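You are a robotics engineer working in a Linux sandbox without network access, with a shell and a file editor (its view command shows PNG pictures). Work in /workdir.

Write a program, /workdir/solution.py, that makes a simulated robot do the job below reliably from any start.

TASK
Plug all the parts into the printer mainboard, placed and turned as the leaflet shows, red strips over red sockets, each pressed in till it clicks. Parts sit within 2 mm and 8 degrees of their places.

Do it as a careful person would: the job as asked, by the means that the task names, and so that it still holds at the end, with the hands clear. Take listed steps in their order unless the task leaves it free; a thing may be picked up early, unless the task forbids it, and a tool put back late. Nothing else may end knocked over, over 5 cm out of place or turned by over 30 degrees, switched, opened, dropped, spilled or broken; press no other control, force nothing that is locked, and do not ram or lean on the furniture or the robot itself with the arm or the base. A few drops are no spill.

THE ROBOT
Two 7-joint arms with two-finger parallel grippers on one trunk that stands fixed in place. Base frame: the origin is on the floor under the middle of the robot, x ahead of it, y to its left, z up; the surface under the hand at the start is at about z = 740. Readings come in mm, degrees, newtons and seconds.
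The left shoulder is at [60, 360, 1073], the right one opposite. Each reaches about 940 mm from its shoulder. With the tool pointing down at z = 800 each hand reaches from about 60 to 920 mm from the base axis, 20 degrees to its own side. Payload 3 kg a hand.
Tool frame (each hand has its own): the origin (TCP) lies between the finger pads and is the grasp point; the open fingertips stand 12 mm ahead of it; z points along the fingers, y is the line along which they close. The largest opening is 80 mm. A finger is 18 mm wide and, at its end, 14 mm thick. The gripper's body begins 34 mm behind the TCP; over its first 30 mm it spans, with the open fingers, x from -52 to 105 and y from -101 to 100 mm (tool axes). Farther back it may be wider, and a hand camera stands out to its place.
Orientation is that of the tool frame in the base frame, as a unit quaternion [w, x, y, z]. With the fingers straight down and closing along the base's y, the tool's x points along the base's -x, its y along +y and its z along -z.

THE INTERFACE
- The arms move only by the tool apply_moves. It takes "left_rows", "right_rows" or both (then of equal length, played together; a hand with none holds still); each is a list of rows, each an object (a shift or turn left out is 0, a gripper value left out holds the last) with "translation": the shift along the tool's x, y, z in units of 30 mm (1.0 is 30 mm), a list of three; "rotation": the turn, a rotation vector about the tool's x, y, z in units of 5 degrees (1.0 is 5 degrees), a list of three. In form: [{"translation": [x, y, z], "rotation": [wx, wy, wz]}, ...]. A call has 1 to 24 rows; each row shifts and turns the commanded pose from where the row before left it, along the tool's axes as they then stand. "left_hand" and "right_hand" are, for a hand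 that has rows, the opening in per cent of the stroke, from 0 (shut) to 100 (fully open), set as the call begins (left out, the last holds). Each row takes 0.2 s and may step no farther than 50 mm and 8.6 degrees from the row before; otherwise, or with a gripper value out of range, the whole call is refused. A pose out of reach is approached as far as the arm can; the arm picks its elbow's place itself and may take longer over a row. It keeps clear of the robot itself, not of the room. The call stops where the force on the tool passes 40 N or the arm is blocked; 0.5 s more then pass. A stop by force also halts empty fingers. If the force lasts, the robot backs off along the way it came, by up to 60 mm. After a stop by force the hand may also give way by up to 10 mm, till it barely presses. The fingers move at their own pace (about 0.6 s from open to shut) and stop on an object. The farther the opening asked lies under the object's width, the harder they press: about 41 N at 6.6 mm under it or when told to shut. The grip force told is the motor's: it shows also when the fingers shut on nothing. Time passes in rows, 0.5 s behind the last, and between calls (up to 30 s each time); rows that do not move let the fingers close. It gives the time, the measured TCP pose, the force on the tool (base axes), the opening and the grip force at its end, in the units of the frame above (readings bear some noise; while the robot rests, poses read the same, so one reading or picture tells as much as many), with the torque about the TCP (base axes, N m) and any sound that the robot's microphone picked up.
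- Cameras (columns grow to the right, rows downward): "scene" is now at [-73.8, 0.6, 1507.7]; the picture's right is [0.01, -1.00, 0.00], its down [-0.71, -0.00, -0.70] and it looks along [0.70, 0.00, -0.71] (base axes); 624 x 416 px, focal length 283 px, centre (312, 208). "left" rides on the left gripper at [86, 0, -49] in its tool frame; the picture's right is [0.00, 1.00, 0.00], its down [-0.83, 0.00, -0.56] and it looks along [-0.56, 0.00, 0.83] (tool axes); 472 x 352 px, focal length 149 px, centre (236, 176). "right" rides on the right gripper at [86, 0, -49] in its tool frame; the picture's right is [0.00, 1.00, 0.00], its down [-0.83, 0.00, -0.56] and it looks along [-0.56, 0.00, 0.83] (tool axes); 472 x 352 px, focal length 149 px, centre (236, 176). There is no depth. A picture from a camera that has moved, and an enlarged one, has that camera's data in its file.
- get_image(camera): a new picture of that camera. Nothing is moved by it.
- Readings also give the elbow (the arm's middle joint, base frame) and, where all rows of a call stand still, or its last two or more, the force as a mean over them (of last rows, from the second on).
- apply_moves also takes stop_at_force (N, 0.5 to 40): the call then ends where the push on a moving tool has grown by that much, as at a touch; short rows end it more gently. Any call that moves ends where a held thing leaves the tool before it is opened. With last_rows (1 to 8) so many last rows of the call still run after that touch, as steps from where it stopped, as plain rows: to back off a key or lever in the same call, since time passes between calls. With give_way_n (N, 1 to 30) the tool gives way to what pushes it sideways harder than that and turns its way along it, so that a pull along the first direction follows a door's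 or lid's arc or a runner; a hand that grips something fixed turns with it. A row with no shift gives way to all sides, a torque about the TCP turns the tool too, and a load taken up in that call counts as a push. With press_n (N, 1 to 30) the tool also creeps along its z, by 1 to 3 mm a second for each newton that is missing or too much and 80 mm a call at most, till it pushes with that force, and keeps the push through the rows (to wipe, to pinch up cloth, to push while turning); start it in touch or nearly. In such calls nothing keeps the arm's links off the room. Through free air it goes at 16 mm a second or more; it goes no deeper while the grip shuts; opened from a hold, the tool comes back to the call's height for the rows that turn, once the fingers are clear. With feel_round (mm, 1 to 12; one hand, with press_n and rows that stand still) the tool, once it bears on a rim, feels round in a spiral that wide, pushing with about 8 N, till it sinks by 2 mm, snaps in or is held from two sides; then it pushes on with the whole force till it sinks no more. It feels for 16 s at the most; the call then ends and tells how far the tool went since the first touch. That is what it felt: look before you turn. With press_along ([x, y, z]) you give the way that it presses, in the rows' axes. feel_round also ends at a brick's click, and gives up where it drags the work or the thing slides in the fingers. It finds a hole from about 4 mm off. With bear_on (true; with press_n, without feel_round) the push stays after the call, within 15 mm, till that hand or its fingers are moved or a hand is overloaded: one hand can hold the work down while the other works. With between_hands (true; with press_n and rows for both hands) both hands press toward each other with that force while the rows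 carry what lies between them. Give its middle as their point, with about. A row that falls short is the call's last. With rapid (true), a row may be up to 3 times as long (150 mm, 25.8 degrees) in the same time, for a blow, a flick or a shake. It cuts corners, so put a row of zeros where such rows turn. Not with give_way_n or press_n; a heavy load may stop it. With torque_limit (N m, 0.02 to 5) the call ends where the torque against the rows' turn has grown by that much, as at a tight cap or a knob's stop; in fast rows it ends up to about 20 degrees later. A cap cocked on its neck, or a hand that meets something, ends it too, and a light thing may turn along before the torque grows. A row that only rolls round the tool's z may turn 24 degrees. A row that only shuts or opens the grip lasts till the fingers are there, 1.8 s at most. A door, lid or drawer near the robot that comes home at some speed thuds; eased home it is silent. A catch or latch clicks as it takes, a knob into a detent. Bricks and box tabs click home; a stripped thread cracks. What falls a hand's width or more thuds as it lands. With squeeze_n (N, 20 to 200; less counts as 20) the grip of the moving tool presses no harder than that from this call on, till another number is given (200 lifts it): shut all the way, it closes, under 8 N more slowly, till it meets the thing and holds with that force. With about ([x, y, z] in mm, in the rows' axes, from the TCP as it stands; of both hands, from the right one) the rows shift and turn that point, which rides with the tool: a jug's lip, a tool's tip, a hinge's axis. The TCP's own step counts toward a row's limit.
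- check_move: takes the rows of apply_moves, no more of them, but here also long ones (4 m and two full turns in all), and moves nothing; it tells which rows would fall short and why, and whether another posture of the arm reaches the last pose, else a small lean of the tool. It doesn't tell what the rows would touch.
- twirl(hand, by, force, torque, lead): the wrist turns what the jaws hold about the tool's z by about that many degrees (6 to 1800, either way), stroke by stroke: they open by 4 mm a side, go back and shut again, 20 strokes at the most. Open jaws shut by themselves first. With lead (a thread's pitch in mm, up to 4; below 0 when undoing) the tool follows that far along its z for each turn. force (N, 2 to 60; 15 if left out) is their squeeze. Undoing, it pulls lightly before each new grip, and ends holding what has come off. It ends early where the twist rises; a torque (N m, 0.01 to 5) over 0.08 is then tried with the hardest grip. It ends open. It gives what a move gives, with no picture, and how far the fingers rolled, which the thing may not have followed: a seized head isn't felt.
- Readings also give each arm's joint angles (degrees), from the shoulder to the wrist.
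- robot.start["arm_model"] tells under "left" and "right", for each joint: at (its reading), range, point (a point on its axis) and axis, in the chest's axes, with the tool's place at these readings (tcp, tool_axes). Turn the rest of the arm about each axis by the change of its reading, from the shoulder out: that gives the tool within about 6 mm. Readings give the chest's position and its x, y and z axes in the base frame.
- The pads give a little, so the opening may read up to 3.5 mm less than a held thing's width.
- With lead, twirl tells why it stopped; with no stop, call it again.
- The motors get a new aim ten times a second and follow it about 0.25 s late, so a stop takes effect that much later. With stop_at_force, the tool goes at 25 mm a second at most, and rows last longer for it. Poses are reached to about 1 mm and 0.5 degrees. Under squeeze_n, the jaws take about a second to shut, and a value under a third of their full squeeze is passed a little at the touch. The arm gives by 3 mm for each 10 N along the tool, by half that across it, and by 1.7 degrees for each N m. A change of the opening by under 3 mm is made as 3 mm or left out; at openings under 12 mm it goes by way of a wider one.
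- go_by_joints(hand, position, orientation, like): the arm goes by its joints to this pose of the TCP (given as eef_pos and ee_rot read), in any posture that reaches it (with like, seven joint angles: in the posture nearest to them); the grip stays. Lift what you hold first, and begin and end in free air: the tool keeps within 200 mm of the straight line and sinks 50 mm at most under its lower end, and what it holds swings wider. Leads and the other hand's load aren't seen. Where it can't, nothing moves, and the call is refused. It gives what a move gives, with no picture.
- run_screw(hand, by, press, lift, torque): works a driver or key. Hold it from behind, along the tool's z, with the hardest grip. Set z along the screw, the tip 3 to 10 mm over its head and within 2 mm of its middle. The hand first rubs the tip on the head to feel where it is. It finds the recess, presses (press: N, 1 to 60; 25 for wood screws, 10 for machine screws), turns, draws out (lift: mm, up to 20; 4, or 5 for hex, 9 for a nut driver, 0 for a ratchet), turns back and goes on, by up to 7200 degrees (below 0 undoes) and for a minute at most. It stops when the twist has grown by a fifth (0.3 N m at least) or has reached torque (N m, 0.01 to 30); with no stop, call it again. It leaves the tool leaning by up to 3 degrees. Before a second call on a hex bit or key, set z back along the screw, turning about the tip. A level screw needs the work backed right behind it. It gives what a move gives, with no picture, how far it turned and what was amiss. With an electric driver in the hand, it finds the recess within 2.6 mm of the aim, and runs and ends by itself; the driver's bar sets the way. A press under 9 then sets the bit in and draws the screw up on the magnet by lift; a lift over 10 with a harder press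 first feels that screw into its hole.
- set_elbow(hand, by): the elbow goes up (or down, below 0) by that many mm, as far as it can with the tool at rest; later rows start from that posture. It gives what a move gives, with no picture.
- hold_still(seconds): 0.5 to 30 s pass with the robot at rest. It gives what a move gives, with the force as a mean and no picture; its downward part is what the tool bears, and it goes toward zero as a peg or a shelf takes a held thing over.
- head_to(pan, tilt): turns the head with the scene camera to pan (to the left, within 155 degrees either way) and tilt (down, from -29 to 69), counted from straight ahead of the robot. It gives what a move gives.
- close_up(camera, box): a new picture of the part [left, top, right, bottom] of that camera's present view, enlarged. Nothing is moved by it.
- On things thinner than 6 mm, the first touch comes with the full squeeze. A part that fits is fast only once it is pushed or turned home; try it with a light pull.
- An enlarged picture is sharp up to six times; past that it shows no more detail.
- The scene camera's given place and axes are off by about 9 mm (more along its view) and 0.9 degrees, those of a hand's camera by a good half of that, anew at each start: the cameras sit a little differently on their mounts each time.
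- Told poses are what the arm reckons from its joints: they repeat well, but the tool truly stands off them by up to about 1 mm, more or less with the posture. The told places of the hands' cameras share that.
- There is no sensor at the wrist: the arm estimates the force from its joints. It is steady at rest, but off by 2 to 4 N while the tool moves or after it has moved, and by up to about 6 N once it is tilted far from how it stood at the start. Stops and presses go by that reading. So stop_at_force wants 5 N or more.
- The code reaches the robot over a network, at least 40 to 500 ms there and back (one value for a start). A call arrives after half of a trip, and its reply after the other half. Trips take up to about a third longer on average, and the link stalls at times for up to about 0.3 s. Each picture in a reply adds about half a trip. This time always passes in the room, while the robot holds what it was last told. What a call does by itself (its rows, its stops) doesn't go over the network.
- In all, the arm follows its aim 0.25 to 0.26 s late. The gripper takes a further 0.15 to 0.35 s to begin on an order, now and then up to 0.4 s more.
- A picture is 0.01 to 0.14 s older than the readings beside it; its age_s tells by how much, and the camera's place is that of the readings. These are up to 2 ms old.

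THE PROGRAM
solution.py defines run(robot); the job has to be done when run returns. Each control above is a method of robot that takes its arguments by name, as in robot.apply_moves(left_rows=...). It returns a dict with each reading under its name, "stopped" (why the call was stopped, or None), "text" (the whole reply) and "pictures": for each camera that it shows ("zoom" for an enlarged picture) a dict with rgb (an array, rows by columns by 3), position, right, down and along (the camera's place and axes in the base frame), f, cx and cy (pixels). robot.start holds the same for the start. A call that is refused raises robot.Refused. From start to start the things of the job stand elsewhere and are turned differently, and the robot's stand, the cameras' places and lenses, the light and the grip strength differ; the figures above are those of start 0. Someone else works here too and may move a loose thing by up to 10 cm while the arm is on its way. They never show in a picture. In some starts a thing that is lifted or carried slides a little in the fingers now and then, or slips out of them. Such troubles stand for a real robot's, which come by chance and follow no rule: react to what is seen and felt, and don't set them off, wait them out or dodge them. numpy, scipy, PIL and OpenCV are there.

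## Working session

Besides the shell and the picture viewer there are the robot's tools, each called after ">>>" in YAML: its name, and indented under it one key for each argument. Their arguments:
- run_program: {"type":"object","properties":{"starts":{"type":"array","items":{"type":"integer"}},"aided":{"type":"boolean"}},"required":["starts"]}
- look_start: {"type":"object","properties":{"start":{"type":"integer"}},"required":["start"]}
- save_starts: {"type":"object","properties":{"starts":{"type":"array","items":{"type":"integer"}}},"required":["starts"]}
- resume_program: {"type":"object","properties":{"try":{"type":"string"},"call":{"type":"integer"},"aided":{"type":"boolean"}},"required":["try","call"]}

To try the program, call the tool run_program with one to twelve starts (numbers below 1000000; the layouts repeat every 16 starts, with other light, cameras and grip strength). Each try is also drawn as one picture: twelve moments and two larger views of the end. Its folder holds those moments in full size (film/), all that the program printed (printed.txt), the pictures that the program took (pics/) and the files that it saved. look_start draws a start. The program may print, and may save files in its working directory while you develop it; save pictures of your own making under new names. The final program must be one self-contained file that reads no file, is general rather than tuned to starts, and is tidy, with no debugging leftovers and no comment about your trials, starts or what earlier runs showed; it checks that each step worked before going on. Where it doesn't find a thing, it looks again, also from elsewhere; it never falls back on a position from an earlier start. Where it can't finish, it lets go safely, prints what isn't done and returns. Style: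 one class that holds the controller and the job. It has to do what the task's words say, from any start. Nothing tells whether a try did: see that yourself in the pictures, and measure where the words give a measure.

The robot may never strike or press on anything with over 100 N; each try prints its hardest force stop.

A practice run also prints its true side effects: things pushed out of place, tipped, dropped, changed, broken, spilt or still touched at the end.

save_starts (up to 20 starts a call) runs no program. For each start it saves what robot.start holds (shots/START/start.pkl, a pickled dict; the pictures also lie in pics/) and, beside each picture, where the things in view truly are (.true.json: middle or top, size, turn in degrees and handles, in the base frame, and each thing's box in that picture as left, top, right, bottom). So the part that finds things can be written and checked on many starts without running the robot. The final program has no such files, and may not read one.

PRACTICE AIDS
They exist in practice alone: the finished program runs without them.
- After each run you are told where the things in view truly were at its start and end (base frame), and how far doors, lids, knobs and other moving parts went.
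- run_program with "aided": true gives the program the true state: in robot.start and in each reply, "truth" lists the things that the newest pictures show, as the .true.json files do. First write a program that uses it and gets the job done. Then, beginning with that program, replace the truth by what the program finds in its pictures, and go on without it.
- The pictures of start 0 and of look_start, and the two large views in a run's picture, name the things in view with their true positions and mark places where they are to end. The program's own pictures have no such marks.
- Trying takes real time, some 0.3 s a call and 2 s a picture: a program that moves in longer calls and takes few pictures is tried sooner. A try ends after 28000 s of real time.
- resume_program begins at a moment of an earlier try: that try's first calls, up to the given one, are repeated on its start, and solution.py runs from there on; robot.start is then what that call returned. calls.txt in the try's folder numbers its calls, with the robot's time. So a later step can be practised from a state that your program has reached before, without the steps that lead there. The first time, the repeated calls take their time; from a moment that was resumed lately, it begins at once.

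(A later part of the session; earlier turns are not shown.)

```bash
cd /workdir; cat dev/c_match.py dev/d_search.py
```

```text
from a_geom import *
# ---------------------------------------------------------------- fitting shapes to pictures

BACKGROUND, HIDDEN = -1, -2


def make_view(picture, camera):
    """A picture with its lens and its camera's pose."""
    lens = np.array([[picture["f"], 0, picture["cx"] - 0.5], [0, picture["f"], picture["cy"] - 0.5], [0, 0, 1]])
    return Record(rgb=picture["rgb"].astype(np.float32), lens=lens, camera=camera, cache={})


def told_camera(picture):
    axes = np.array([picture["right"], picture["down"], picture["along"]], float).T
    return pose(picture["position"], Rotation.from_matrix(axes).as_matrix())


def project(view, points):
    q = apply(inverse(view.camera), points) @ view.lens.T
    return q[..., :2] / np.maximum(q[..., 2:], 1e-3)


def sight(view, pixels):
    """Directions of the lines of sight through these pixels."""
    pixels = np.asarray(pixels, float)
    rays = np.concatenate([pixels, np.ones_like(pixels[..., :1])], -1) @ np.linalg.inv(view.lens).T
    return unit(rays @ view.camera[:3, :3].T)


def on_level(view, pixels, z):
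    """Where the lines of sight through these pixels reach the height z."""
    rays, eye = sight(view, pixels), view.camera[:3, 3]
    return eye + rays * ((z - eye[2]) / np.minimum(rays[..., 2:], -1e-3))


def in_picture(view, pixels, border=0.0):
    return np.all((pixels >= border) & (pixels <= np.array(view.rgb.shape[1::-1]) - 1 - border), -1)


def cast(shape, T, view, pixels):
    """For each pixel the shape's nearest face, or BACKGROUND, and its inverse depth."""
    to_camera = inverse(view.camera) @ T
    normals = shape.planes[:, :3] @ to_camera[:3, :3].T
    height = shape.planes[:, 3] - normals @ to_camera[:3, 3]
    ramps = -normals @ np.linalg.inv(view.lens) / np.where(np.abs(height) < 1e-9, 1e-9, height)[:, None]
    outline = project(view, apply(T, shape.corners))
    lows, highs = np.minimum.reduceat(outline, shape.starts), np.maximum.reduceat(outline, shape.starts)
    face, nearness = np.full(len(pixels), BACKGROUND), np.zeros(len(pixels))
    u, v = np.ascontiguousarray(pixels.T)
    if not len(pixels):
        return face, nearness
    for k in np.flatnonzero(np.all((highs > pixels.min(0)) & (lows < pixels.max(0)), 1)):
        faces = shape.ranges[k]
        front = height[faces] > 0
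        inside = np.flatnonzero((u > lows[k, 0]) & (u < highs[k, 0]) & (v > lows[k, 1]) & (v < highs[k, 1]))
        if not len(inside) or not front.any():
            continue
        w = ramps[faces, :1] * u[inside] + ramps[faces, 1:2] * v[inside] + ramps[faces, 2:]
        enter = w[front].min(0)
        hit = (enter > w[~front].max(0)) & (enter > nearness[inside])
        face[inside[hit]] = faces.start + np.flatnonzero(front)[w[front][:, hit].argmin(0)]
        nearness[inside[hit]] = enter[hit]
    return face, nearness


def seen_faces(shape, T, view, pixels, others=()):
    """The face that shows at each pixel; HIDDEN where one of the other things is in front."""
    flat = pixels.reshape(-1, 2)
    face, nearness = cast(shape, T, view, flat)
    for other, place in others:
        cover = cast(other, place, view, flat)[1]
        face[(face >= 0) & (cover > nearness)] = HIDDEN
    return face.reshape(pixels.shape[:-1])


def edge_samples(shape, T, view, spacing, others):
    """Points on the shape's visible edges, with their pixels and the edges' normals in the picture."""
    eye = apply(inverse(T), view.camera[:3, 3])
    front = shape.planes[:, :3] @ eye + shape.planes[:, 3] > 0
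    edges = shape.edges[front[shape.edges[:, 2]] | front[shape.edges[:, 3]]]
    ends = project(view, apply(T, shape.corners))[edges[:, :2]]
    length = norm(ends[:, 1] - ends[:, 0])
    counts = np.minimum(np.floor(length / spacing + 0.2), 60).astype(int)
    which = np.repeat(np.arange(len(edges)), counts)
    share = (np.arange(len(which)) - np.repeat(np.cumsum(counts) - counts, counts) + 0.5) / counts[which]
    edges, run = edges[which], unit(ends[which, 1] - ends[which, 0])
    points = shape.corners[edges[:, 0]] * (1 - share[:, None]) + shape.corners[edges[:, 1]] * share[:, None]
    pixels, normals = project(view, apply(T, points)), run[:, ::-1] * [1, -1]
    keep = np.flatnonzero(in_picture(view, pixels, 6))
    sides = seen_faces(shape, T, view, pixels[keep, None] + normals[keep, None] * [[-0.1], [0.1]], others)
    own = (sides[:, :, None] == edges[keep, None, 2:]).any((1, 2))
    shades = np.where(sides >= 0, shape.shades[sides], sides)
    keep = keep[own & (shades[:, 0] != shades[:, 1]) & (sides != HIDDEN).all(1)]
    spans = (length[which] / counts[which] * norm(points - eye) / view.lens[0, 0])[keep]
    return Record(points=points[keep], pixels=pixels[keep], normals=normals[keep], spans=spans)


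def expected_profiles(shape, faces, profiles):
    """Paints lines across the edges: a colour for each kind of face, and local colours for the background."""
    labels = np.where(faces >= 0, shape.shades[faces], faces)
    change = np.ones(labels.shape, bool)
    change[:, 1:] = labels[:, 1:] != labels[:, :-1]
    stretch = np.cumsum(change).reshape(labels.shape) - 1
    borders = change.astype(np.float32)
    borders[:, 0] = 0
    trust = (1e-3 + np.exp(-25 * gaussian_filter1d(borders, 3.0, axis=1, mode="constant"))).ravel()
    group = np.where(labels >= 0, labels, shape.shades.max() + 1 + stretch).ravel()
    sums = np.stack([np.bincount(group, trust * channel) for channel in profiles.reshape(-1, 3).T], 1)
    colours = sums / np.maximum(np.bincount(group, trust), 1e-9)[:, None]
    return colours[group].reshape(profiles.shape).astype(np.float32)


def match_edges(shape, T, view, scale, others=()):
    """How far each visible edge point lies from its edge in the picture, and how well the two agree."""
    found = edge_samples(shape, T, view, 3 + 2 * scale, others)
    count = len(found.points)
    found.offsets, found.quality, found.contrast = np.zeros((3, count))
    if not count:
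        return found
    if scale not in view.cache:
        view.cache[scale] = cv2.GaussianBlur(view.rgb, (0, 0), 0.7 * scale)
    half, reach, step = 9, 9, 0.5 * scale
    along = (np.arange(-half - reach, half + reach) + 0.5) * step
    lines = (found.pixels[:, None] + found.normals[:, None] * along[:, None]).astype(np.float32)
    beside = (found.normals[:, None, ::-1] * [1, -1] * 1.2 * scale).astype(np.float32)
    profiles = sum(cv2.remap(view.cache[scale], lines + k * beside, None, cv2.INTER_LINEAR,
                             borderMode=cv2.BORDER_REPLICATE) for k in (-1, 0, 1)) / 3
    faces = seen_faces(shape, T, view, lines.astype(float), others)
    painted = expected_profiles(shape, faces, profiles)
    wanted = np.diff(gaussian_filter1d(painted, np.hypot(0.7 * scale, 0.9) / step, axis=1, mode="nearest"), axis=1)
    wanted, slopes = wanted[:, reach:-reach], np.diff(profiles, axis=1)
    window = np.exp(-0.5 * (np.arange(1 - half, half) / 4.0) ** 2).astype(np.float32)
    energy = (wanted ** 2).sum(2) @ window
    shifted = np.lib.stride_tricks.sliding_window_view(slopes, 2 * half - 1, axis=1)
    product = np.einsum("ndct,ntc->nd", shifted, wanted * window[:, None], optimize=True)
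    power = np.lib.stride_tricks.sliding_window_view((slopes ** 2).sum(2), 2 * half - 1, axis=1) @ window
    agreement = 2 * product / (energy[:, None] + power + 2.0)
    best = np.argmax(agreement[:, 1:-1] * (1 - 0.3 * (np.arange(1 - reach, reach) / reach) ** 2), 1) + 1
    likeness = product / np.sqrt(power + 0.25 * energy[:, None] + 2.0)
    low, mid, high = (likeness[np.arange(count), best + k] for k in (-1, 0, 1))
    nudge = np.clip(0.5 * (high - low) / np.maximum(2 * mid - low - high, 1e-6), -1, 1)
    found.offsets = (best - reach + nudge) * step
    found.quality = np.clip(agreement[np.arange(count), best], 0, 1)
    found.contrast = energy / (energy + 25.0) * (faces[:, half + reach - 5:half + reach + 5] != HIDDEN).all(1)
    return found


def edge_jacobian(view, points, normals, centre):
    """Pixels of edge movement for each mm of shift and each degree of turn about the centre."""
    q = apply(inverse(view.camera), points)
    pull = np.c_[normals, -(normals * q[:, :2]).sum(1) / q[:, 2]] * view.lens[0, 0] / q[:, 2:]
    pull = pull @ view.camera[:3, :3].T
    return np.c_[pull, np.radians(np.cross(points - centre, pull))]


def fit(shape, T, views, scales=(4, 4, 2, 2, 1, 1, 1), others=(), prior=None):
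    """Moves the shape till its edges lie on those in the views.

    prior is (pose, spread): six spreads, for the shift along and the turn about the base's axes.
    Gives the pose, with the share and the length of the edges that are found in place.
    """
    share = length = 0.0
    for scale in scales:
        matches = [(view, match_edges(shape, T, view, scale, others)) for view in views]
        weights = np.concatenate([m.contrast * m.quality ** 2 for _, m in matches])
        if weights.sum() < 4:
            return Record(pose=T, share=0.0, length=0.0)
        centre = T[:3, 3]
        J = np.vstack([edge_jacobian(view, apply(T, m.points), m.normals, centre) for view, m in matches]) / scale
        offsets = np.concatenate([m.offsets for _, m in matches]) / scale
        stiffness, pull = np.diag([0.5] * 3 + [0.05] * 3), np.zeros(6)
        if prior is not None:
            belief = np.diag(4.0 / np.square(prior[1]))
            stiffness = stiffness + belief
            pull = belief @ np.r_[prior[0][:3, 3] - centre, rotvec(prior[0] @ inverse(T))]
        step = np.zeros(6)
        for width in (4.0, 2.5, 1.5, 1.0, 0.7, 0.7):
            robust = weights / (1 + ((offsets - J @ step) / width) ** 2) ** 2
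            step = np.linalg.solve(J.T @ (J * robust[:, None]) + stiffness, J.T @ (robust * offsets) + pull)
        T = pose(centre + step[:3], turn(*step[3:])[:3, :3] @ T[:3, :3])
        contrast = np.concatenate([m.contrast for _, m in matches])
        placed = contrast * np.concatenate([m.quality for _, m in matches]) * np.exp(-0.5 * (offsets - J @ step) ** 2)
        share = placed.sum() / contrast.sum()
        length = placed @ np.concatenate([m.spans for _, m in matches]) / len(views)
    return Record(pose=T, share=share, length=length)
from b_models import *
from c_match import *
# ---------------------------------------------------------------- finding shapes by their colours

# Ranges of hue, saturation and value, and how much a match counts.
COLOURS = {
    "red": ((343, 372), (0.45, 2), (0.12, 2), 1.0),
    "orange": ((13, 35), (0.62, 2), (0.15, 2), 1.0),
    "yellow": ((39, 66), (0.63, 2), (0.20, 2), 1.0),
    "gold": ((28, 62), (0.56, 2), (0.15, 2), 0.3),
    "green": ((88, 150), (0.30, 2), (0.10, 2), 1.0),
    "board": ((95, 175), (0.25, 2), (0.08, 2), 1.0),
    "dark": ((110, 175), (0.35, 2), (0.05, 0.55), 1.0),
    "pale": ((85, 165), (0.15, 0.55), (0.30, 2), 1.0),
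    "blue": ((190, 250), (0.36, 2), (0.08, 2), 1.0),
    "black": (None, (-1, 0.60), (-1, 0.30), 1.0),
    "grey": (None, (-1, 0.24), (0.25, 2), 0.7),
    "metal": (None, (-1, 0.28), (-1, 2), 0.7),
}
COLOUR_NAMES = list(COLOURS)


def sphere_points(count):
    z = 1 - (2 * np.arange(count) + 1) / count
    angle = np.arange(count) * np.pi * (3 - np.sqrt(5))
    return np.c_[np.sqrt(1 - z ** 2) * np.cos(angle), np.sqrt(1 - z ** 2) * np.sin(angle), z]


DIRECTIONS = sphere_points(200)


def colour_maps(view):
    """For each colour, how surely each pixel has it."""
    if "colours" not in view.cache:
        smooth = cv2.GaussianBlur(view.rgb, (0, 0), 0.7) / 255
        hue, saturation, value = cv2.split(cv2.cvtColor(np.clip(smooth, 0, 1), cv2.COLOR_RGB2HSV))

        def within(x, span, soft):
            return np.clip(0.5 + np.minimum(x - span[0], span[1] - x) / soft, 0, 1)

        maps = []
        for hues, saturations, values, _ in COLOURS.values():
            sure = within(saturation, saturations, 0.12) * within(value, values, 0.1)
            if hues:
                sure *= within(wrap(hue - np.mean(hues)) + np.mean(hues), hues, 6)
            maps.append(sure)
        view.cache["colours"] = np.array(maps, np.float32)
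    return view.cache["colours"]


def colour_map(view, colour):
    return colour_maps(view)[COLOUR_NAMES.index(colour)]


def evidence(view, blur, doubt):
    """For each colour, what it says for a pose that a pixel should have it; a common colour says little."""
    key = ("evidence", blur, doubt)
    if key not in view.cache:
        layers = []
        for sure, (*_, weight) in zip(colour_maps(view), COLOURS.values()):
            layer = weight * (sure * (1 - sure.mean()) - doubt * (1 - sure))
            layers.append(cv2.copyMakeBorder(cv2.GaussianBlur(layer, (0, 0), blur), 1, 1, 1, 1, cv2.BORDER_CONSTANT))
        view.cache[key] = np.array(layers)
    return view.cache[key]


def surface(shape, count=700):
    """Points on the shape's skin with their colours, and the area each shows toward each direction."""
    if not hasattr(shape, "skin"):
        random = np.random.default_rng(0)
        triangles, faces = [], []
        for cloud, own in zip(shape.clouds, shape.ranges):
            hull = ConvexHull(cloud)
            triangles.append(cloud[hull.simplices])
            faces.append(own.start + np.argmax(hull.equations[:, :3] @ shape.planes[own, :3].T, 1))
        triangles, faces = np.vstack(triangles), np.concatenate(faces)
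        areas = norm(np.cross(triangles[:, 1] - triangles[:, 0], triangles[:, 2] - triangles[:, 0])) / 2
        chosen = np.searchsorted(np.cumsum(areas), (np.arange(2 * count) + 0.5) / (2 * count) * areas.sum())
        points = np.einsum("nk,nkc->nc", random.dirichlet([1, 1, 1], len(chosen)), triangles[chosen])
        normals = shape.planes[faces[chosen], :3]
        shown = np.maximum(DIRECTIONS @ normals.T, 0) * areas.sum() / len(chosen)
        for own in shape.ranges:
            height = (points + 0.003 * normals) @ shape.planes[own, :3].T + shape.planes[own, 3]
            rate = (DIRECTIONS @ shape.planes[own, :3].T)[:, None] + 1e-9
            reach = -height / rate
            shown *= np.where(rate < 0, reach, 0).max(2) >= np.where(rate > 0, reach, np.inf).min(2)
        keep = shown.mean(0) > 0.15 * shown.mean()
        colours = np.array([COLOUR_NAMES.index(name.split()[0]) for name in shape.colours[faces[chosen]]])
        shape.skin = Record(points=points[keep].astype(np.float32), colours=colours[keep],
                            shown=shown[:, keep].astype(np.float32), middle=points.mean(0))
    return shape.skin


def shown_areas(skin, poses, view):
    toward = view.camera[:3, 3] - poses[:, :3, :3] @ skin.middle - poses[:, :3, 3]
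    return skin.shown[np.argmax(np.einsum("kij,ki->kj", poses[:, :3, :3], toward) @ DIRECTIONS.T, 1)]


def colour_scores(shape, poses, views, blur):
    """For each pose, the area in mm2 that has the expected colours less the area that has not."""
    skin = surface(shape)
    total = np.zeros(len(poses))
    for view in views:
        to_pixels = (view.lens @ (inverse(view.camera) @ poses)[:, :3]).astype(np.float32)
        distance = norm(apply(poses[0], skin.middle) - view.camera[:3, 3])
        layers = evidence(view, max(0.5 * round(2 * blur * view.lens[0, 0] / distance), 0.5), shape.doubt)
        for chunk in np.array_split(np.arange(len(poses)), 1 + len(poses) // 400):
            q = to_pixels[chunk, :, :3] @ skin.points.T + to_pixels[chunk, :, 3:]
            depth = np.maximum(q[:, 2], 1)
            u = np.clip(q[:, 0] / depth + 1.5, 0, layers.shape[2] - 1).astype(int)
            v = np.clip(q[:, 1] / depth + 1.5, 0, layers.shape[1] - 1).astype(int)
            total[chunk] += (layers[skin.colours, v, u] * shown_areas(skin, poses[chunk], view)).sum(1)
    return total / len(views)


def climb(shape, T, views, spread, blur, rounds=8, tries=80):
    """A random search round the pose for the best colour score; spread is in base axes."""
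    random = np.random.default_rng(0)
    middle, spread = surface(shape).middle, np.array(spread, float)
    for k in range(rounds):
        steps = random.normal(size=(tries, 6)) * spread * 0.78 ** k
        steps[0] = 0
        poses = np.tile(np.eye(4), (tries, 1, 1))
        poses[:, :3, :3] = Rotation.from_rotvec(steps[:, 3:], degrees=True).as_matrix() @ T[:3, :3]
        poses[:, :3, 3] = apply(T, middle) + steps[:, :3] - poses[:, :3, :3] @ middle
        step = steps[np.argsort(-colour_scores(shape, poses, views, blur))[:tries // 12]].mean(0)
        axes = turn(*step[3:])[:3, :3] @ T[:3, :3]
        T = pose(apply(T, middle) + step[:3] - axes @ middle, axes)
    return T, colour_scores(shape, T[None], views, blur)[0]


def patches(mask, least):
    """The pixels of each connected patch, the largest first."""
    count, labels, stats, _ = cv2.connectedComponentsWithStats(mask.astype(np.uint8))
    found = []
    for k in np.argsort(-stats[1:, 4]) + 1:
        left, top, width, height, area = stats[k]
        if area >= least:
            found.append(np.argwhere(labels[top:top + height, left:left + width] == k)[:, ::-1] + [left, top])
    return found


def all_turns():
    turns = [Rotation.align_vectors([[0, 0, 1]], [up])[0] for up in sphere_points(130)]
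    yaws = Rotation.from_euler("z", np.arange(0, 360, 18)[:, None], degrees=True)
    return np.vstack([(yaws * tilt).as_matrix() for tilt in turns])


TURNS = all_turns()


def search(kind, centre, views, keep):
    """Likely poses of a part whose main colour is seen round the centre: lying in each of its ways, or turned anyhow."""
    skin = surface(kind.shape)
    main = skin.colours == COLOUR_NAMES.index(kind.colour)
    lying = [np.array([(turn(z=yaw) @ rest)[:3, :3] for yaw in range(0, 360, 10)]) for rest in kind.rests]
    found = []
    for turns, count, tilt in [(TURNS, keep, 9)] + [(turns, 2, 0) for turns in lying]:
        poses = np.tile(np.eye(4), (len(turns), 1, 1))
        poses[:, :3, :3], poses[:, :3, 3] = turns, centre
        areas = sum(shown_areas(skin, poses, view)[:, main] for view in views) + 1e-6
        poses[:, :3, 3] -= np.einsum("kij,kj->ki", turns, areas @ skin.points[main] / areas.sum(1, keepdims=True))
        scores = colour_scores(kind.shape, poses, views, 1.0)
        for _ in range(count):
            best = np.argmax(scores)
            scores[np.einsum("kij,ij->k", turns, turns[best]) > 1 + 2 * np.cos(np.radians(40))] = -np.inf
            found.append(climb(kind.shape, poses[best], views, [1.5] * 3 + [tilt, tilt, 9], 0.6, rounds=7, tries=60))
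    return [T for T, _ in sorted(found, key=lambda entry: -entry[1])[:keep]]


def search_standing(fixture, views, middle, reach, yaws):
    """The poses on the table, within reach of the middle, where a fixture's colours agree best."""
    steps = np.arange(-reach, reach + 1, 20.0)
    spots = np.array([(middle[0] + x, middle[1] + y, TABLE) for x in steps[np.abs(steps) < 330] for y in steps])
    poses = np.array([turn(z=yaw) for yaw in yaws]).repeat(len(spots), 0)
    poses[:, :3, 3] = np.tile(spots, (len(yaws), 1))
    scores = colour_scores(fixture.whole, poses, views, 8.0)
    found = []
    for _ in range(3):
        best = poses[np.argmax(scores)]
        scores[norm(poses[:, :3, 3] - best[:3, 3]) < 70] = -np.inf
        found.append(climb(fixture.whole, best, views, [8, 8, 0, 0, 0, 4], 2.0))
    return [T for T, _ in sorted(found, key=lambda entry: -entry[1])]


def fit_standing(fixture, T, views, scales, others=(), play=0.5):
    """Fits a fixture that stands level on the table, give or take the play in mm and degrees."""
    level = pose([*T[:2, 3], TABLE], turn(z=heading(T[:, 0]))[:3, :3])
    return fit(fixture.shape, T, views, scales, others, (level, [20, 20, 2 * play, play / 3, play / 3, 10]))


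def rate(kind, T, views, scales, others, prior=None, floor=TABLE):
    """Fits a part, and rates the result by its edges and by its colours."""
    found = fit(kind.shape, T, views, scales, others, prior)
    found.kind, found.colours = kind, colour_scores(kind.shape, found.pose[None], views, 0.3)[0]
    sunk = max(floor - 1.5 - apply(found.pose, kind.shape.corners)[:, 2].min(), 0)
    found.merit = found.share * (found.length + 0.5 * max(found.colours, 0)) / (1 + sunk / 5)
    return found


def best_of(fits):
    return max(fits, key=lambda found: found.merit)


def recognise(kind, guesses, views, others):
    """The best fit of a kind of part from these guesses, and from the poses that look much like the best."""
    rough = sorted((rate(kind, T, views, (4, 3, 2), others) for T in guesses), key=lambda found: -found.merit)
    rough = rough[:2] + [rate(kind, rough[0].pose @ twin, views, (4, 3, 2), others) for twin in kind.twins]
    rough.sort(key=lambda found: -found.merit)
    return best_of(rate(kind, found.pose, views, (2, 2, 1, 1), others) for found in rough[:3])


def fit_held(kind, guesses, view, fingers):
    """The best fit of a part that may have slid or swung between the fingers; all is in the tool's frame."""
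    def tried(T, scales):
        found = rate(kind, T, [view], scales, [(fingers, np.eye(4))], (T, [4, 0.5, 4, 1, 8, 1]), -np.inf)
        found.merit = found.share * found.length
        return found

    best = best_of(tried(T, scales) for T in guesses for scales in ((2, 2, 1, 1), (4, 3, 2, 2, 1, 1)))
    start, best.merit = best.pose, 1.05 * best.merit
    near = [(x, 0, 0) for x in (-2.5, 2.5)] + [(0, z, 0) for z in (-2.5, 2.5)] + [(0, 0, swing) for swing in (-10, 10)]
    for slides in (near, itertools.product((-5, 0, 5), (-4, 0, 4, 8), (-40, -20, 0, 20, 40))):
        rough = [tried(shift(x, 0, z) @ turn(y=swing) @ start, (4, 3, 2)) for x, z, swing in slides]
        rough.sort(key=lambda found: -found.merit)
        best = best_of([best] + [tried(found.pose, (2, 2, 1, 1)) for found in rough[:2]])
        if best.share > 0.5:
            break
    return best


def colour_spots(view, colour, things):
    """Patches of a colour that none of the known things accounts for: their middles and sizes in mm2."""
    mask = cv2.morphologyEx((colour_map(view, colour) > 0.5).astype(np.uint8), cv2.MORPH_CLOSE, np.ones((3, 3)))
    pixels = np.argwhere(mask)[:, ::-1].astype(float)
    covered = np.zeros_like(mask)
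    for thing in things:
        face = cast(thing.kind.whole, thing.pose, view, pixels)[0]
        names = np.array([name.split()[0].replace("board", "green") for name in thing.kind.whole.colours])
        own = (face >= 0) & ((names[face] == colour) | (thing.kind is LEAFLET))
        covered[tuple(pixels[own, ::-1].astype(int).T)] = 1
    per_mm = view.lens[0, 0] / norm(on_level(view, np.array(mask.shape[::-1]) / 2, TABLE) - view.camera[:3, 3])
    covered = cv2.dilate(covered, np.ones((2 * int(2.5 * per_mm) + 1,) * 2, np.uint8))
    spots = []
    for patch in patches(mask > covered, 8):
        point = on_level(view, patch.mean(0), TABLE + 10)
        area = len(patch) * (apply(inverse(view.camera), point)[2] / view.lens[0, 0]) ** 2
        if 20 < area < 1500:
            spots.append(Record(colour=colour, point=point, area=area, ray=sight(view, patch.mean(0)), view=view))
    return spots


def crossing(spots):
    """The point nearest to the lines of sight to these spots, drawn lightly to the height of a lying part."""
    across = [np.eye(3) - np.outer(spot.ray, spot.ray) for spot in spots] + [np.diag([0, 0, 0.01])]
    through = [spot.view.camera[:3, 3] for spot in spots] + [spots[0].point]
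    return np.linalg.solve(sum(across), sum(A @ point for A, point in zip(across, through)))
```

```bash
cd /workdir; cat dev/e_plan.py; sed -n 1,260p dev/f_job.py
```

```text
from d_search import *
# ---------------------------------------------------------------- the arms, and ways to take hold

HANDS = ("left", "right")
OTHER = {"left": "right", "right": "left"}
SIDE = {"left": 1, "right": -1}
DOWN = turn(y=180)
MOUNT = pose((86, 0, -49), np.array([[0, 1, 0], [-0.82708, 0, -0.56209], [-0.56209, 0, 0.82708]]).T)
TIP, PAD_BACK, PAD_SIDE = 12.0, -5.6, 8.9
CEILING = TABLE + 48  # nothing but the leaflet stands higher, wherever it may have been moved to
NOWHERE = np.empty((0, 3))
FINGER_CLOUD = point_cloud([("", box(2 * PAD_SIDE, span, (-25, TIP))) for span in ((-14.4, -0.1), (0.1, 14.4))], 1.2)


def shoulder(hand):
    return np.array([60.0, 360.0 * SIDE[hand], 1073.0])


def posture(hand, T):
    """For the arm with its elbow up: the last joint's roll from mid-range, and the slack to the nearest limit."""
    along, flange = T[:3, 2], T[:3, 3] - 207 * T[:3, 2] - shoulder(hand)
    forearm = unit(flange * [1, 1, 0])
    for _ in range(5):
        out = unit(forearm - (forearm @ along) * along + 1e-9)
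        wrist = flange - 88 * out
        span = norm(wrist)
        fold = np.arccos(min((span ** 2 + 392.8 ** 2 - 326.6 ** 2) / (2 * 392.8 * span), 1))
        pitch = np.arcsin(wrist[2] / span) - fold - np.radians(12.1)
        forearm = unit(wrist * [1, 1, 0]) * np.cos(pitch) + [0, 0, np.sin(pitch)]
    bend = np.degrees(np.arccos(np.clip(forearm @ along, -1, 1)))
    roll = wrap(np.degrees(np.arctan2(out @ T[:3, 1], -out @ T[:3, 0])) - 45 * SIDE[hand])
    return roll, min(712 - span, span - 240, bend - 14, 163 - abs(roll))


def slack(hand, T):
    return posture(hand, T)[1]


def reach(hand, T):
    """The arm's slack at a grasp and on its way in; a hand doesn't go far over to the other's side."""
    return min(slack(hand, T), slack(hand, T @ shift(z=-45)), 260 + SIDE[hand] * T[1, 3])


def nearer_hand(point):
    return "left" if point[1] > 20 else "right"


def line(A, B, step=45.0, roll=0.0):
    """Poses a row apart from A to B, eased at both ends, that on the way roll the last joint by this much."""
    unrolled = B @ turn(z=-roll)

    def at(share):
        return between(A, unrolled, share) @ turn(z=roll * share)

    angle = 4 * max(apart(at(share), at(share + 0.25))[1] for share in (0, 0.375, 0.75))
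    count = int(np.ceil(max(apart(A, B)[0] / step, angle / min(8.0, step), 1e-6)))
    strides = np.array([0.5] + [1.0] * (count - 1) + [0.5]) if count > 1 else np.ones(1)
    return [at(share) for share in np.cumsum(strides) / strides.sum()]


def gripper_boxes(width, opening, load=0.0):
    """The room that the gripper takes while it shuts from the opening to the width, and on its way in.

    Each box is (low x, high x, low y, high y, front z) in the tool's frame; it is mirrored in y and endless backward.
    """
    inner, outer = width / 2, opening / 2
    boxes = [(-9, 9, inner, outer + 14.4, TIP), (-9, 9, inner, outer + 19, PAD_BACK), (-9, 9, inner, outer + 24, -11),
             (-11, 11, inner, outer + 28, -17), (-31, 31, 0, 101, -34), (-52, 105, 0, 20, -34), (-52, 52, 0, 52, -70)]
    return boxes + ([(-20, 20, 0, 20, TIP + load)] if load else [])


def headroom(T, boxes, points, margin, floor=TABLE):
    """How far the tool can go on along its z till it meets the floor or one of the points."""
    x, y, z = apply(inverse(T), points).T
    y = np.abs(y)
    lowest = min(T[2, 3] + min(T[2, 0] * x0, T[2, 0] * x1) - abs(T[2, 1]) * y1 + T[2, 2] * front
                 for x0, x1, _, y1, front in boxes)
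    room = (lowest - floor) / max(-T[2, 2], 0.2)
    for x0, x1, y0, y1, front in boxes:
        under = (x > x0 - margin) & (x < x1 + margin) & (y > y0 - margin) & (y < y1 + margin)
        room = min(room, z[under].min(initial=np.inf) - front)
    return room


def hovering(T, load=0.0):
    """The pose back along the tool's z from which a hand goes in to this one."""
    return T @ shift(z=min(headroom(T, gripper_boxes(0, 40, load), NOWHERE, 0, CEILING), -40))


def pinch(local, give=0.9):
    """Of points in the tool's frame: the middle and width of what the pads meet, and the patch that both share.

    give is how much farther the pads may come as the thing turns between them.
    """
    within = local[(np.abs(local[:, 0]) < PAD_SIDE) & (local[:, 2] > PAD_BACK) & (local[:, 2] < TIP - 0.5)]
    if len(within) < 10:
        return 0.0, 0.0, np.zeros(2)
    low, high = within[:, 1].min(), within[:, 1].max()
    one, two = within[within[:, 1] < low + give][:, ::2], within[within[:, 1] > high - give][:, ::2]
    return (low + high) / 2, high - low, np.minimum(one.max(0), two.max(0)) - np.maximum(one.min(0), two.min(0))


def make_grasp(part, deepest, points, give=0.9):
    """The grasp that comes as near to the deepest one (in the part's frame) as the surroundings let it, if any."""
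    local = apply(inverse(deepest), part.kind.cloud)
    passed = local[(np.abs(local[:, 0]) < PAD_SIDE + 1) & (local[:, 2] < TIP + 0.3), 1]
    if not len(passed):
        return None
    deepest, width, best = deepest @ shift(y=(passed.min() + passed.max()) / 2), np.ptp(passed), None
    for gap, margin in ((4.0, 3.0), (2.5, 1.5), (1.6, 0.7)):
        opening = max(width + 2 * gap, 12.0)
        short = max(0.5 - headroom(part.pose @ deepest, gripper_boxes(width, opening), points, margin), 0)
        if short > 25:
            continue
        T = deepest @ shift(z=-short)
        middle, held, patch = pinch(apply(inverse(T), part.kind.cloud), give)
        merit = np.sqrt(np.prod(np.clip(patch, 0, 7))) + margin
        if patch.min() > 1.2 and patch.max() > 2.5 and abs(middle) < gap - 1 and (best is None or merit > best.merit):
            best = Record(tool=T, opening=opening, width=held, merit=merit, thin=patch[1] < 3)
        if short == 0:
            break
    return best


def gripped(kind, T):
    """Where a part at this pose in the tool's frame gets to as the fingers shut: squared up by them, or as it was."""
    jaws = T[:3, np.argmax(np.abs(T[1, :3]))]
    middle = apply(T, kind.middle)
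    square = shift(*middle) @ pose(axes=Rotation.align_vectors([[0, np.sign(jaws[1]), 0]], [jaws])[0].as_matrix())
    poses = [square @ shift(*-middle) @ T] + [T] * int(abs(jaws[1]) < np.cos(np.radians(5)))
    return [shift(y=-pinch(apply(U, kind.cloud))[0]) @ U for U in poses]


def top_grips(kind):
    """Tool poses, in the part's frame, that can plug the part in: from its top, shutting along its y."""
    return [shift(z=kind.tips + TIP) @ turn(z=yaw) @ DOWN for yaw in (0, 180)]


def side_grips(kind):
    """Tool poses that hold the part's lower end, with the camera on the pins' side, and leave its top free."""
    corners = [(x, 0, z) for x in (-PAD_SIDE, PAD_SIDE) for z in (PAD_BACK, TIP)]
    for yaw, lean, more in itertools.product((0, 90, 180, 270), (-8, 0, 8, 16, 24, 35, 50, 70, 90), (0, 3, 6)):
        T = turn(z=yaw) @ turn(y=90 - lean) @ shift(z=-4)
        yield shift(z=kind.split + more - apply(T, corners)[:, 2].max()) @ T


def square_grips(part):
    """Tool poses that shut along one of the part's axes, from above."""
    down = -part.pose[2, :3]
    for jaws in np.vstack([np.eye(3), -np.eye(3)]):
        if abs(jaws @ down) < 0.7:
            along = unit(down - (down @ jaws) * jaws)
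            T = pose(part.kind.middle, np.c_[np.cross(jaws, along), jaws, along])
            for lean, offset in itertools.product((0, -12, 12, -24, 24, -36, 36, -48, 48), (0, -4, 4, -8, 8, -12, 12)):
                yield T @ turn(y=lean) @ shift(offset, 0, -4)


def skew_grips(part):
    """Tool poses that shut along any level line, from above."""
    middle = inverse(part.pose) @ pose(apply(part.pose, part.kind.middle))
    for yaw, lean, offset in itertools.product(range(0, 360, 15), (0, -16, 16, -32, 32, -48, 48), (0, -5, 5, -10, 10)):
        yield middle @ turn(z=yaw) @ DOWN @ turn(y=lean) @ shift(offset, 0, -4)


def taking_grasp(kind, held, width, top):
    """The grasp with which the other hand takes a part, held so in fingers this far apart, by its top."""
    level = shift(z=2 * TABLE) @ inverse(held)
    fingers = FINGER_CLOUD + np.sign(FINGER_CLOUD) * [0, width / 2, 0]
    return make_grasp(Record(kind=kind, pose=level @ held), top, apply(level, fingers))


def handover_pose(giver, held, grip):
    """The best pose for a hand that holds a part so, for the other to take it with this grip; and its slack."""
    taker = held @ grip
    across = unit([0, 0, 1] - taker[:3, 2])
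    down = [0, 0, 1] + taker[:3, 2] + 0.02 * np.array([1, 0, 0])
    down = unit(down - (down @ across) * across)
    wanted = np.array([[0, -SIDE[giver], 0], [0, 0, -1], [SIDE[giver], 0, 0]]).T
    level = pose(axes=wanted @ np.array([across, down, np.cross(across, down)]))
    boxes, options = gripper_boxes(20, 30), []
    for yaw, roll in itertools.product((0, -15, 15, -30, 30), (0, -20, 20, -40, 40)):
        T = turn(z=yaw) @ turn(y=roll) @ level
        T[:3, 3] = np.array([470, 0, TABLE + 105]) - T[:3, :3] @ held[:3, 3]
        lowest = min(apply(tool, [(x, side * y, z) for x0, x1, _, y, z in boxes for x in (x0, x1) for side in (-1, 1)])[:, 2].min()
                     for tool in (T, T @ taker))
        T[2, 3] += max(TABLE + 60 - lowest, 0)
        spare = min(slack(giver, T), slack(OTHER[giver], T @ taker), slack(OTHER[giver], T @ taker @ shift(z=-40)))
        options.append((min(spare, 15) - 0.1 * np.hypot(yaw, roll), spare, T))
        if spare > 15:
            break
    return max(options, key=lambda option: option[0])[:0:-1]


def middle_of(part):
    return apply(part.pose, part.kind.middle)


def settled(part, fixtures):
    """The part's pose, put square on the level or into the holder where it is seen to rest."""
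    T, kind = part.pose, part.kind
    for thing in fixtures:
        for own, at in thing.kind.holders:
            for home in (thing.pose @ shift(*at) @ turn(z=yaw) for yaw in (0, 180) if own is kind):
                if close(T, home, 3.5, 6):
                    return home
    rest = min(kind.rests, key=lambda rest: norm(rest[2, :3] - T[2, :3]))
    if norm(rest[2, :3] - T[2, :3]) < np.radians(3):
        level = turn(*np.degrees(np.cross(T[:3, :3] @ rest[2, :3], [0, 0, 1])))
        T = shift(*apply(T, kind.middle)) @ level @ shift(*-apply(T, kind.middle)) @ T
    floors = [TABLE] + [TABLE + thing.kind.floor for thing in fixtures if np.all(
        np.abs(apply(inverse(thing.pose) @ T, kind.middle)[:2]) < thing.kind.half)]
    gap = min(np.array(floors) - apply(T, kind.cloud)[:, 2].min(), key=abs)
    return shift(z=gap if gap > -2 else 0) @ T
from e_plan import *
# ---------------------------------------------------------------- the robot and its job

SPOT_COLOURS = ("blue", "orange", "green", "yellow", "red")
AIM_OFFSETS = ((0, 0), (0, 0), (1.1, 0), (-1.1, 0), (0, 1), (0, -1), (2.2, 0), (-2.2, 0))
EMPTY = 0.6  # shut fingers that read less than this hold nothing
FULL_PUSH, RIM_PUSH = 35.0, 14.0


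class Assembly:
    """Finds the board and the parts, and plugs them in with both arms.

    A step that goes wrong raises RuntimeError; the job then backs off, looks at the table anew and goes on.
    """

    def __init__(self, robot):
        self.robot = robot
        self.now = robot.start
        self.aim = {hand: self.tool(hand) for hand in HANDS}
        self.mount = {hand: MOUNT for hand in HANDS}
        self.held = {hand: None for hand in HANDS}
        self.calibrated = set()
        self.fixtures, self.fixtures_known = {}, False
        self.loose, self.hints = [], []
        self.seated = {}
        self.failed_grasps = []
        self.setbacks = 0
        self.clicked = False

    # ------------------------------------------------------------ what is known

    def tool(self, hand):
        w, x, y, z = self.now[f"{hand}_ee_rot"]
        return pose(self.now[f"{hand}_eef_pos"], Rotation.from_quat([x, y, z, w]).as_matrix())

    def opening(self, hand):
        return self.now[f"{hand}_grip_width"]

    def force(self, hand):
        return np.array(self.now[f"{hand}_wrist_force"])

    def load(self, hand):
        """How far something held may stand out beyond the fingertips."""
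        return 20.0 if self.held[hand] else 0.0

    def seat(self, step, way=0):
        return self.fixtures[BOARD.name].pose @ shift(*STEPS[step][1]) @ turn(z=way)

    def open_steps(self, kind):
        return [step for step, (own, _) in enumerate(STEPS) if own is kind and step not in self.seated]

    def wanted(self):
        """The kinds of part of which not all are found."""
        known = self.loose + [held for held in self.held.values() if held]
        return [kind for kind in KINDS if sum(part.kind is kind for part in known) < len(self.open_steps(kind))]

    def things(self):
        plugged = [Record(kind=STEPS[step][0], pose=self.seat(step, way)) for step, way in self.seated.items()]
        return list(self.fixtures.values()) + self.loose + plugged

    def carried(self):
        return [Record(kind=held.kind, pose=self.tool(hand) @ held.pose) for hand, held in self.held.items() if held]

    def obstacles(self, near=None, but=None):
        """Points on all that stands on the table: dense ones round a place, sparse ones elsewhere."""
        points = np.vstack([NOWHERE] + [
            apply(thing.pose, thing.kind.cloud[::1 if thing.kind.name in self.fixtures else 3])
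            for thing in self.things() if thing is not but])
        sparse = (np.arange(len(points)) % 23 == 0) | ((points[:, 2] > TABLE + 50) & (np.arange(len(points)) % 3 == 0))
        if near is None:
            return points[sparse & (points[:, 2] > TABLE + 8)]
        distance = norm((points - near)[:, :2])
        return points[(points[:, 2] > TABLE + 3) & ((distance < 42) | (sparse & (distance < 220)))]

    # ------------------------------------------------------------ moving

    def play(self, paths, openings=None, **options):
        """Leads the hands through their poses, one to a row; tells whether that ran to its end."""
        count = max(map(len, paths.values()))
        for first in range(0, count, 24):
            arguments = {f"{hand}_hand": float(np.clip(width / 0.8, 0, 100)) for hand, width in (openings or {}).items()}
            for hand, path in paths.items():
                rows = arguments[f"{hand}_rows"] = []
                for k in range(first, min(first + 24, count)):
                    goal = path[min(k, len(path) - 1)]
                    step, self.aim[hand] = inverse(self.aim[hand]) @ goal, goal
                    rows.append({"translation": list(step[:3, 3] / 30), "rotation": list(rotvec(step) / 5)})
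            self.now = self.robot.apply_moves(**arguments, **options)
            self.clicked |= any(sound in (self.now.get("heard") or "") for sound in ("snap", "click"))
            debug_reply(self.now)
            if self.now["stopped"]:
                self.aim.update({hand: self.tool(hand) for hand in paths})
                return False
        return True

    def move(self, hand, goal, step=45.0, **options):
        return self.play({hand: line(self.aim[hand], goal, step) + [goal]}, **options)

    def hone(self, hand, goal, tolerance=0.3):
        """Corrects the aim till the tool reads the goal."""
        for _ in range(3):
            distance, angle = apart(self.tool(hand), goal)
            if distance < tolerance and angle < 2 * tolerance:
                break
            self.move(hand, goal @ inverse(self.tool(hand)) @ self.aim[hand], 10.0)

    def grip(self, hand, width):
        """Opens or shuts the fingers, and waits till they stand."""
        self.play({hand: [self.aim[hand]]}, {hand: width})
        for _ in range(4):
            before = self.opening(hand)
            self.play({hand: [self.aim[hand]]})
            if abs(self.opening(hand) - before) < 0.4:
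                break

    def route(self, hand, goal):
        """A way to the goal over and past all things, on which the wrist turns the way that it can."""
        start, points, boxes = self.aim[hand], self.obstacles(), gripper_boxes(0, 80, self.load(hand))
        roll = posture(hand, goal)[0] - posture(hand, start)[0]
        options = []
        for height, back in ((0, 0), (90, 0), (120, 0), (120, 50), (150, 100), (200, 170)):
            up, over = (shift(x=-back, z=max(TABLE + height - T[2, 3], 0)) @ T for T in (start, goal))
            room = min(headroom(T, boxes, points, 8, CEILING - 8) for T in [up] + line(up, over, 20.0, roll))
            options.append((room, up, over))
            if room > 5:
                break
        _, up, over = max(options, key=lambda option: option[0])
        rise, sink = (line(A, B) if apart(A, B)[0] > 0.1 else [] for A, B in ((start, up), (over, goal)))
        return rise + line(up, over, roll=roll) + sink + [goal]

    def travel(self, opening=None, **goals):
        """Takes hands through free air to their goals; empty ones take on the opening."""
        for _ in range(3):
            openings = {hand: opening for hand in goals if opening and not self.held[hand]}
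            if not self.play({hand: self.route(hand, goal) for hand, goal in goals.items()}, openings):
                raise RuntimeError(f"a move was stopped: {self.now['stopped']}")
            if any(apart(self.tool(hand), goal)[0] > 3 for hand, goal in goals.items()):
                self.play({hand: [goal] * 2 for hand, goal in goals.items()})
            goals = {hand: goal for hand, goal in goals.items() if not close(self.tool(hand), goal, 3, 2)}
            if not goals:
                return
            debug("short", [(hand, apart(self.tool(hand), goal)) for hand, goal in goals.items()], self.now["text"].split("head pan")[1][25:300])
            self.aim.update({hand: self.tool(hand) for hand in goals})
        raise RuntimeError("an arm can't reach its goal")

    def park(self, hand):
        parking = pose((540, 520 * SIDE[hand], TABLE + 170)) @ turn(z=30 * SIDE[hand]) @ DOWN
        if apart(self.aim[hand], parking)[0] > 20:
            self.travel(**{hand: parking})

    def bring(self, hand, goal, opening=80.0):
        """Takes one hand to the goal, with the other one out of its way."""
        self.park(OTHER[hand])
        self.travel(opening, **{hand: goal})

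    def approach(self, hand, goal, near=20.0):
        """The last of the way to a goal, slowly and by feel; gives how far short of it the hand met something."""
        before = goal @ shift(z=-near)
        if self.move(hand, before, 5.0, stop_at_force=8):
            self.hone(hand, before)
            aim = goal @ inverse(self.tool(hand)) @ self.aim[hand]
            last = aim @ shift(z=-4)
            if self.play({hand: line(self.aim[hand], last, 4.0) + line(last, aim, 1.3) + [aim]}, stop_at_force=7):
                return 0.0
        debug("touch", (inverse(goal) @ self.tool(hand))[:3, 3])
        return -(inverse(goal) @ self.tool(hand))[2, 3]

    def withdraw(self, hand):
        """Draws a hand back along its fingers till it is above all things."""
        clear = self.aim[hand] @ shift(z=-12)
        goal = hovering(self.aim[hand], self.load(hand))
        if not self.play({hand: line(self.aim[hand], clear, 6.0) + line(clear, goal, 20.0) + [goal]}):
            raise RuntimeError(f"a move was stopped: {self.now['stopped']}")

    # ------------------------------------------------------------ looking

    def look(self, hand, point=None, size=60.0):
        """A picture of a hand's camera, enlarged to show that many mm round the point."""
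        left, top, right, bottom = 0, 0, 472, 352
        if point is not None:
            x, y, depth = apply(inverse(self.tool(hand) @ self.mount[hand]), point)
            focal = self.robot.start["pictures"][hand]["f"]
            half = np.array([236, 176]) * np.clip(focal * size / max(depth, 1) / 352, 1 / 6, 1)
            middle = np.clip(np.array([236, 176]) + focal * np.array([x, y]) / max(depth, 1), half, [472, 352] - half)
            (left, top), (right, bottom) = middle - half, middle + half
        picture = self.robot.close_up(camera=hand, box=[float(v) for v in (left, top, right, bottom)])["pictures"]["zoom"]
        tool = pose(self.tool(hand)[:3, 3], (told_camera(picture) @ inverse(MOUNT))[:3, :3])
        view = make_view(picture, tool @ self.mount[hand])
        view.tool, view.fingers = tool, (make_shape(finger_solids(self.opening(hand))), tool)
        return view

    def covers(self, views, near, but=None):
        """The shapes that may hide something near a point in these views."""
        reach = {thing.kind.name: 170 for thing in self.fixtures.values()}
        return [(thing.kind.shape, thing.pose) for thing in self.things() if thing is not but
                and norm(thing.pose[:3, 3] - near) < reach.get(thing.kind.name, 50)] + [views[-1].fingers]

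    def viewpoint(self, hand, point, distance, slant, yaw):
        """A free pose, as near as may be to the one asked, from which the camera looks at the point."""
        points, boxes, options = self.obstacles(), gripper_boxes(0, 80, self.load(hand)), []
        azimuth = heading(point - shoulder(hand))
        for farther, flatter, turned in itertools.product((1, 1.2, 1.45, 1.8), (0, 12, 24, 36), (0, -20, 20, -40, 40)):
            T = turn(z=azimuth + yaw + turned) @ turn(y=34 - slant - flatter) @ DOWN
            camera = T @ self.mount[hand]
            T[:3, 3] = point - distance * farther * camera[:3, 2] - camera[:3, 3]
            options.append((60 * (farther - 1) + flatter + 0.4 * abs(turned), T))
        for _, T in sorted(options, key=lambda option: option[0]):
            if slack(hand, T) > 3 and headroom(T, boxes, points, 12, CEILING - 10) > 10:
                return T
        raise RuntimeError("a place can't be seen from near by")

    def look_from(self, hand, point, distance, slant, yaw, size):
        self.bring(hand, self.viewpoint(hand, point, distance, slant, yaw))
        return self.look(hand, point, size)

    def variation(self):
        """A number from -1 to 1 that changes with each setback, so that a second look is from elsewhere."""
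        return np.sin(2.2 * self.setbacks)

    def calibrate_on_fingers(self, hand):
        """Finds where the camera sits on the hand, from the picture of the hand's own fingers."""
        view = self.look(hand, self.tool(hand)[:3, 3], 125.0)
        shape, tool = view.fingers
        steps = np.arange(-18, 19, 3.0)
        poses = np.array([tool @ shift(*step) for step in itertools.product(steps, steps, steps)])
        scores = colour_scores(shape, poses, [view], 1.0)
        fits = []
        for _ in range(6):
            T = poses[np.argmax(scores)]
            scores[norm(poses[:, :3, 3] - T[:3, 3]) < 5] = -np.inf
            fits.append(fit(shape, T, [view], (5, 5, 3, 3, 2, 2, 1, 1), prior=(T, [30, 30, 30, 0.3, 0.1, 0.3])))
        found = max(fits, key=lambda found: found.share)
        debug("fingers", hand, found.share, (inverse(tool) @ found.pose)[:3, 3], rotvec(inverse(tool) @ found.pose))
        if found.share < 0.35:
            raise RuntimeError(f"the {hand} camera doesn't make out its fingers")
        self.mount[hand] = inverse(found.pose) @ view.camera

    def calibrate_on_board(self, hand):
        """Turns the camera's mount about the fingers till the board is seen level."""
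        board = self.fixtures[BOARD.name]
        tool = self.locate(board, hand, play=5.0).tool
        level = turn(*tool[:3, :3].T @ np.degrees(np.cross(board.pose[:3, 2], [0, 0, 1])))
        self.mount[hand] = level @ self.mount[hand]
        board.pose = tool @ level @ inverse(tool) @ board.pose
        self.calibrated.add(hand)
        debug("levelled", hand, board.pose[:3, 3], rotvec(board.pose), rotvec(level))

    def refit(self, thing, views, reach=0, play=0.7):
        """Fits a fixture anew, looking for it within the reach; tells which share of its edges is found."""
        starts = [thing.pose]
        if reach:
            yaws = heading(thing.pose[:, 0]) + np.arange(-20, 21, 10)
            T = search_standing(thing.kind, views[-1:], thing.pose[:3, 3], reach, yaws)[0]
            starts += [T @ shift(x, y) for x, y in ((0, 0), (4, 0), (-4, 0), (0, 4), (0, -4))]
        before, fits = thing.pose, []
        for thing.pose in starts:
            others = [(other.kind.shape, other.pose) for other in self.things() + self.carried()
                      if other.kind.name not in self.fixtures and norm((other.pose - thing.pose)[:2, 3]) < 120]
            scales = (4, 4, 3, 2, 2, 1, 1) if reach else (3, 2, 2, 1, 1)
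            fits.append(fit_standing(thing.kind, thing.pose, views, scales, others + [views[-1].fingers], play))
```

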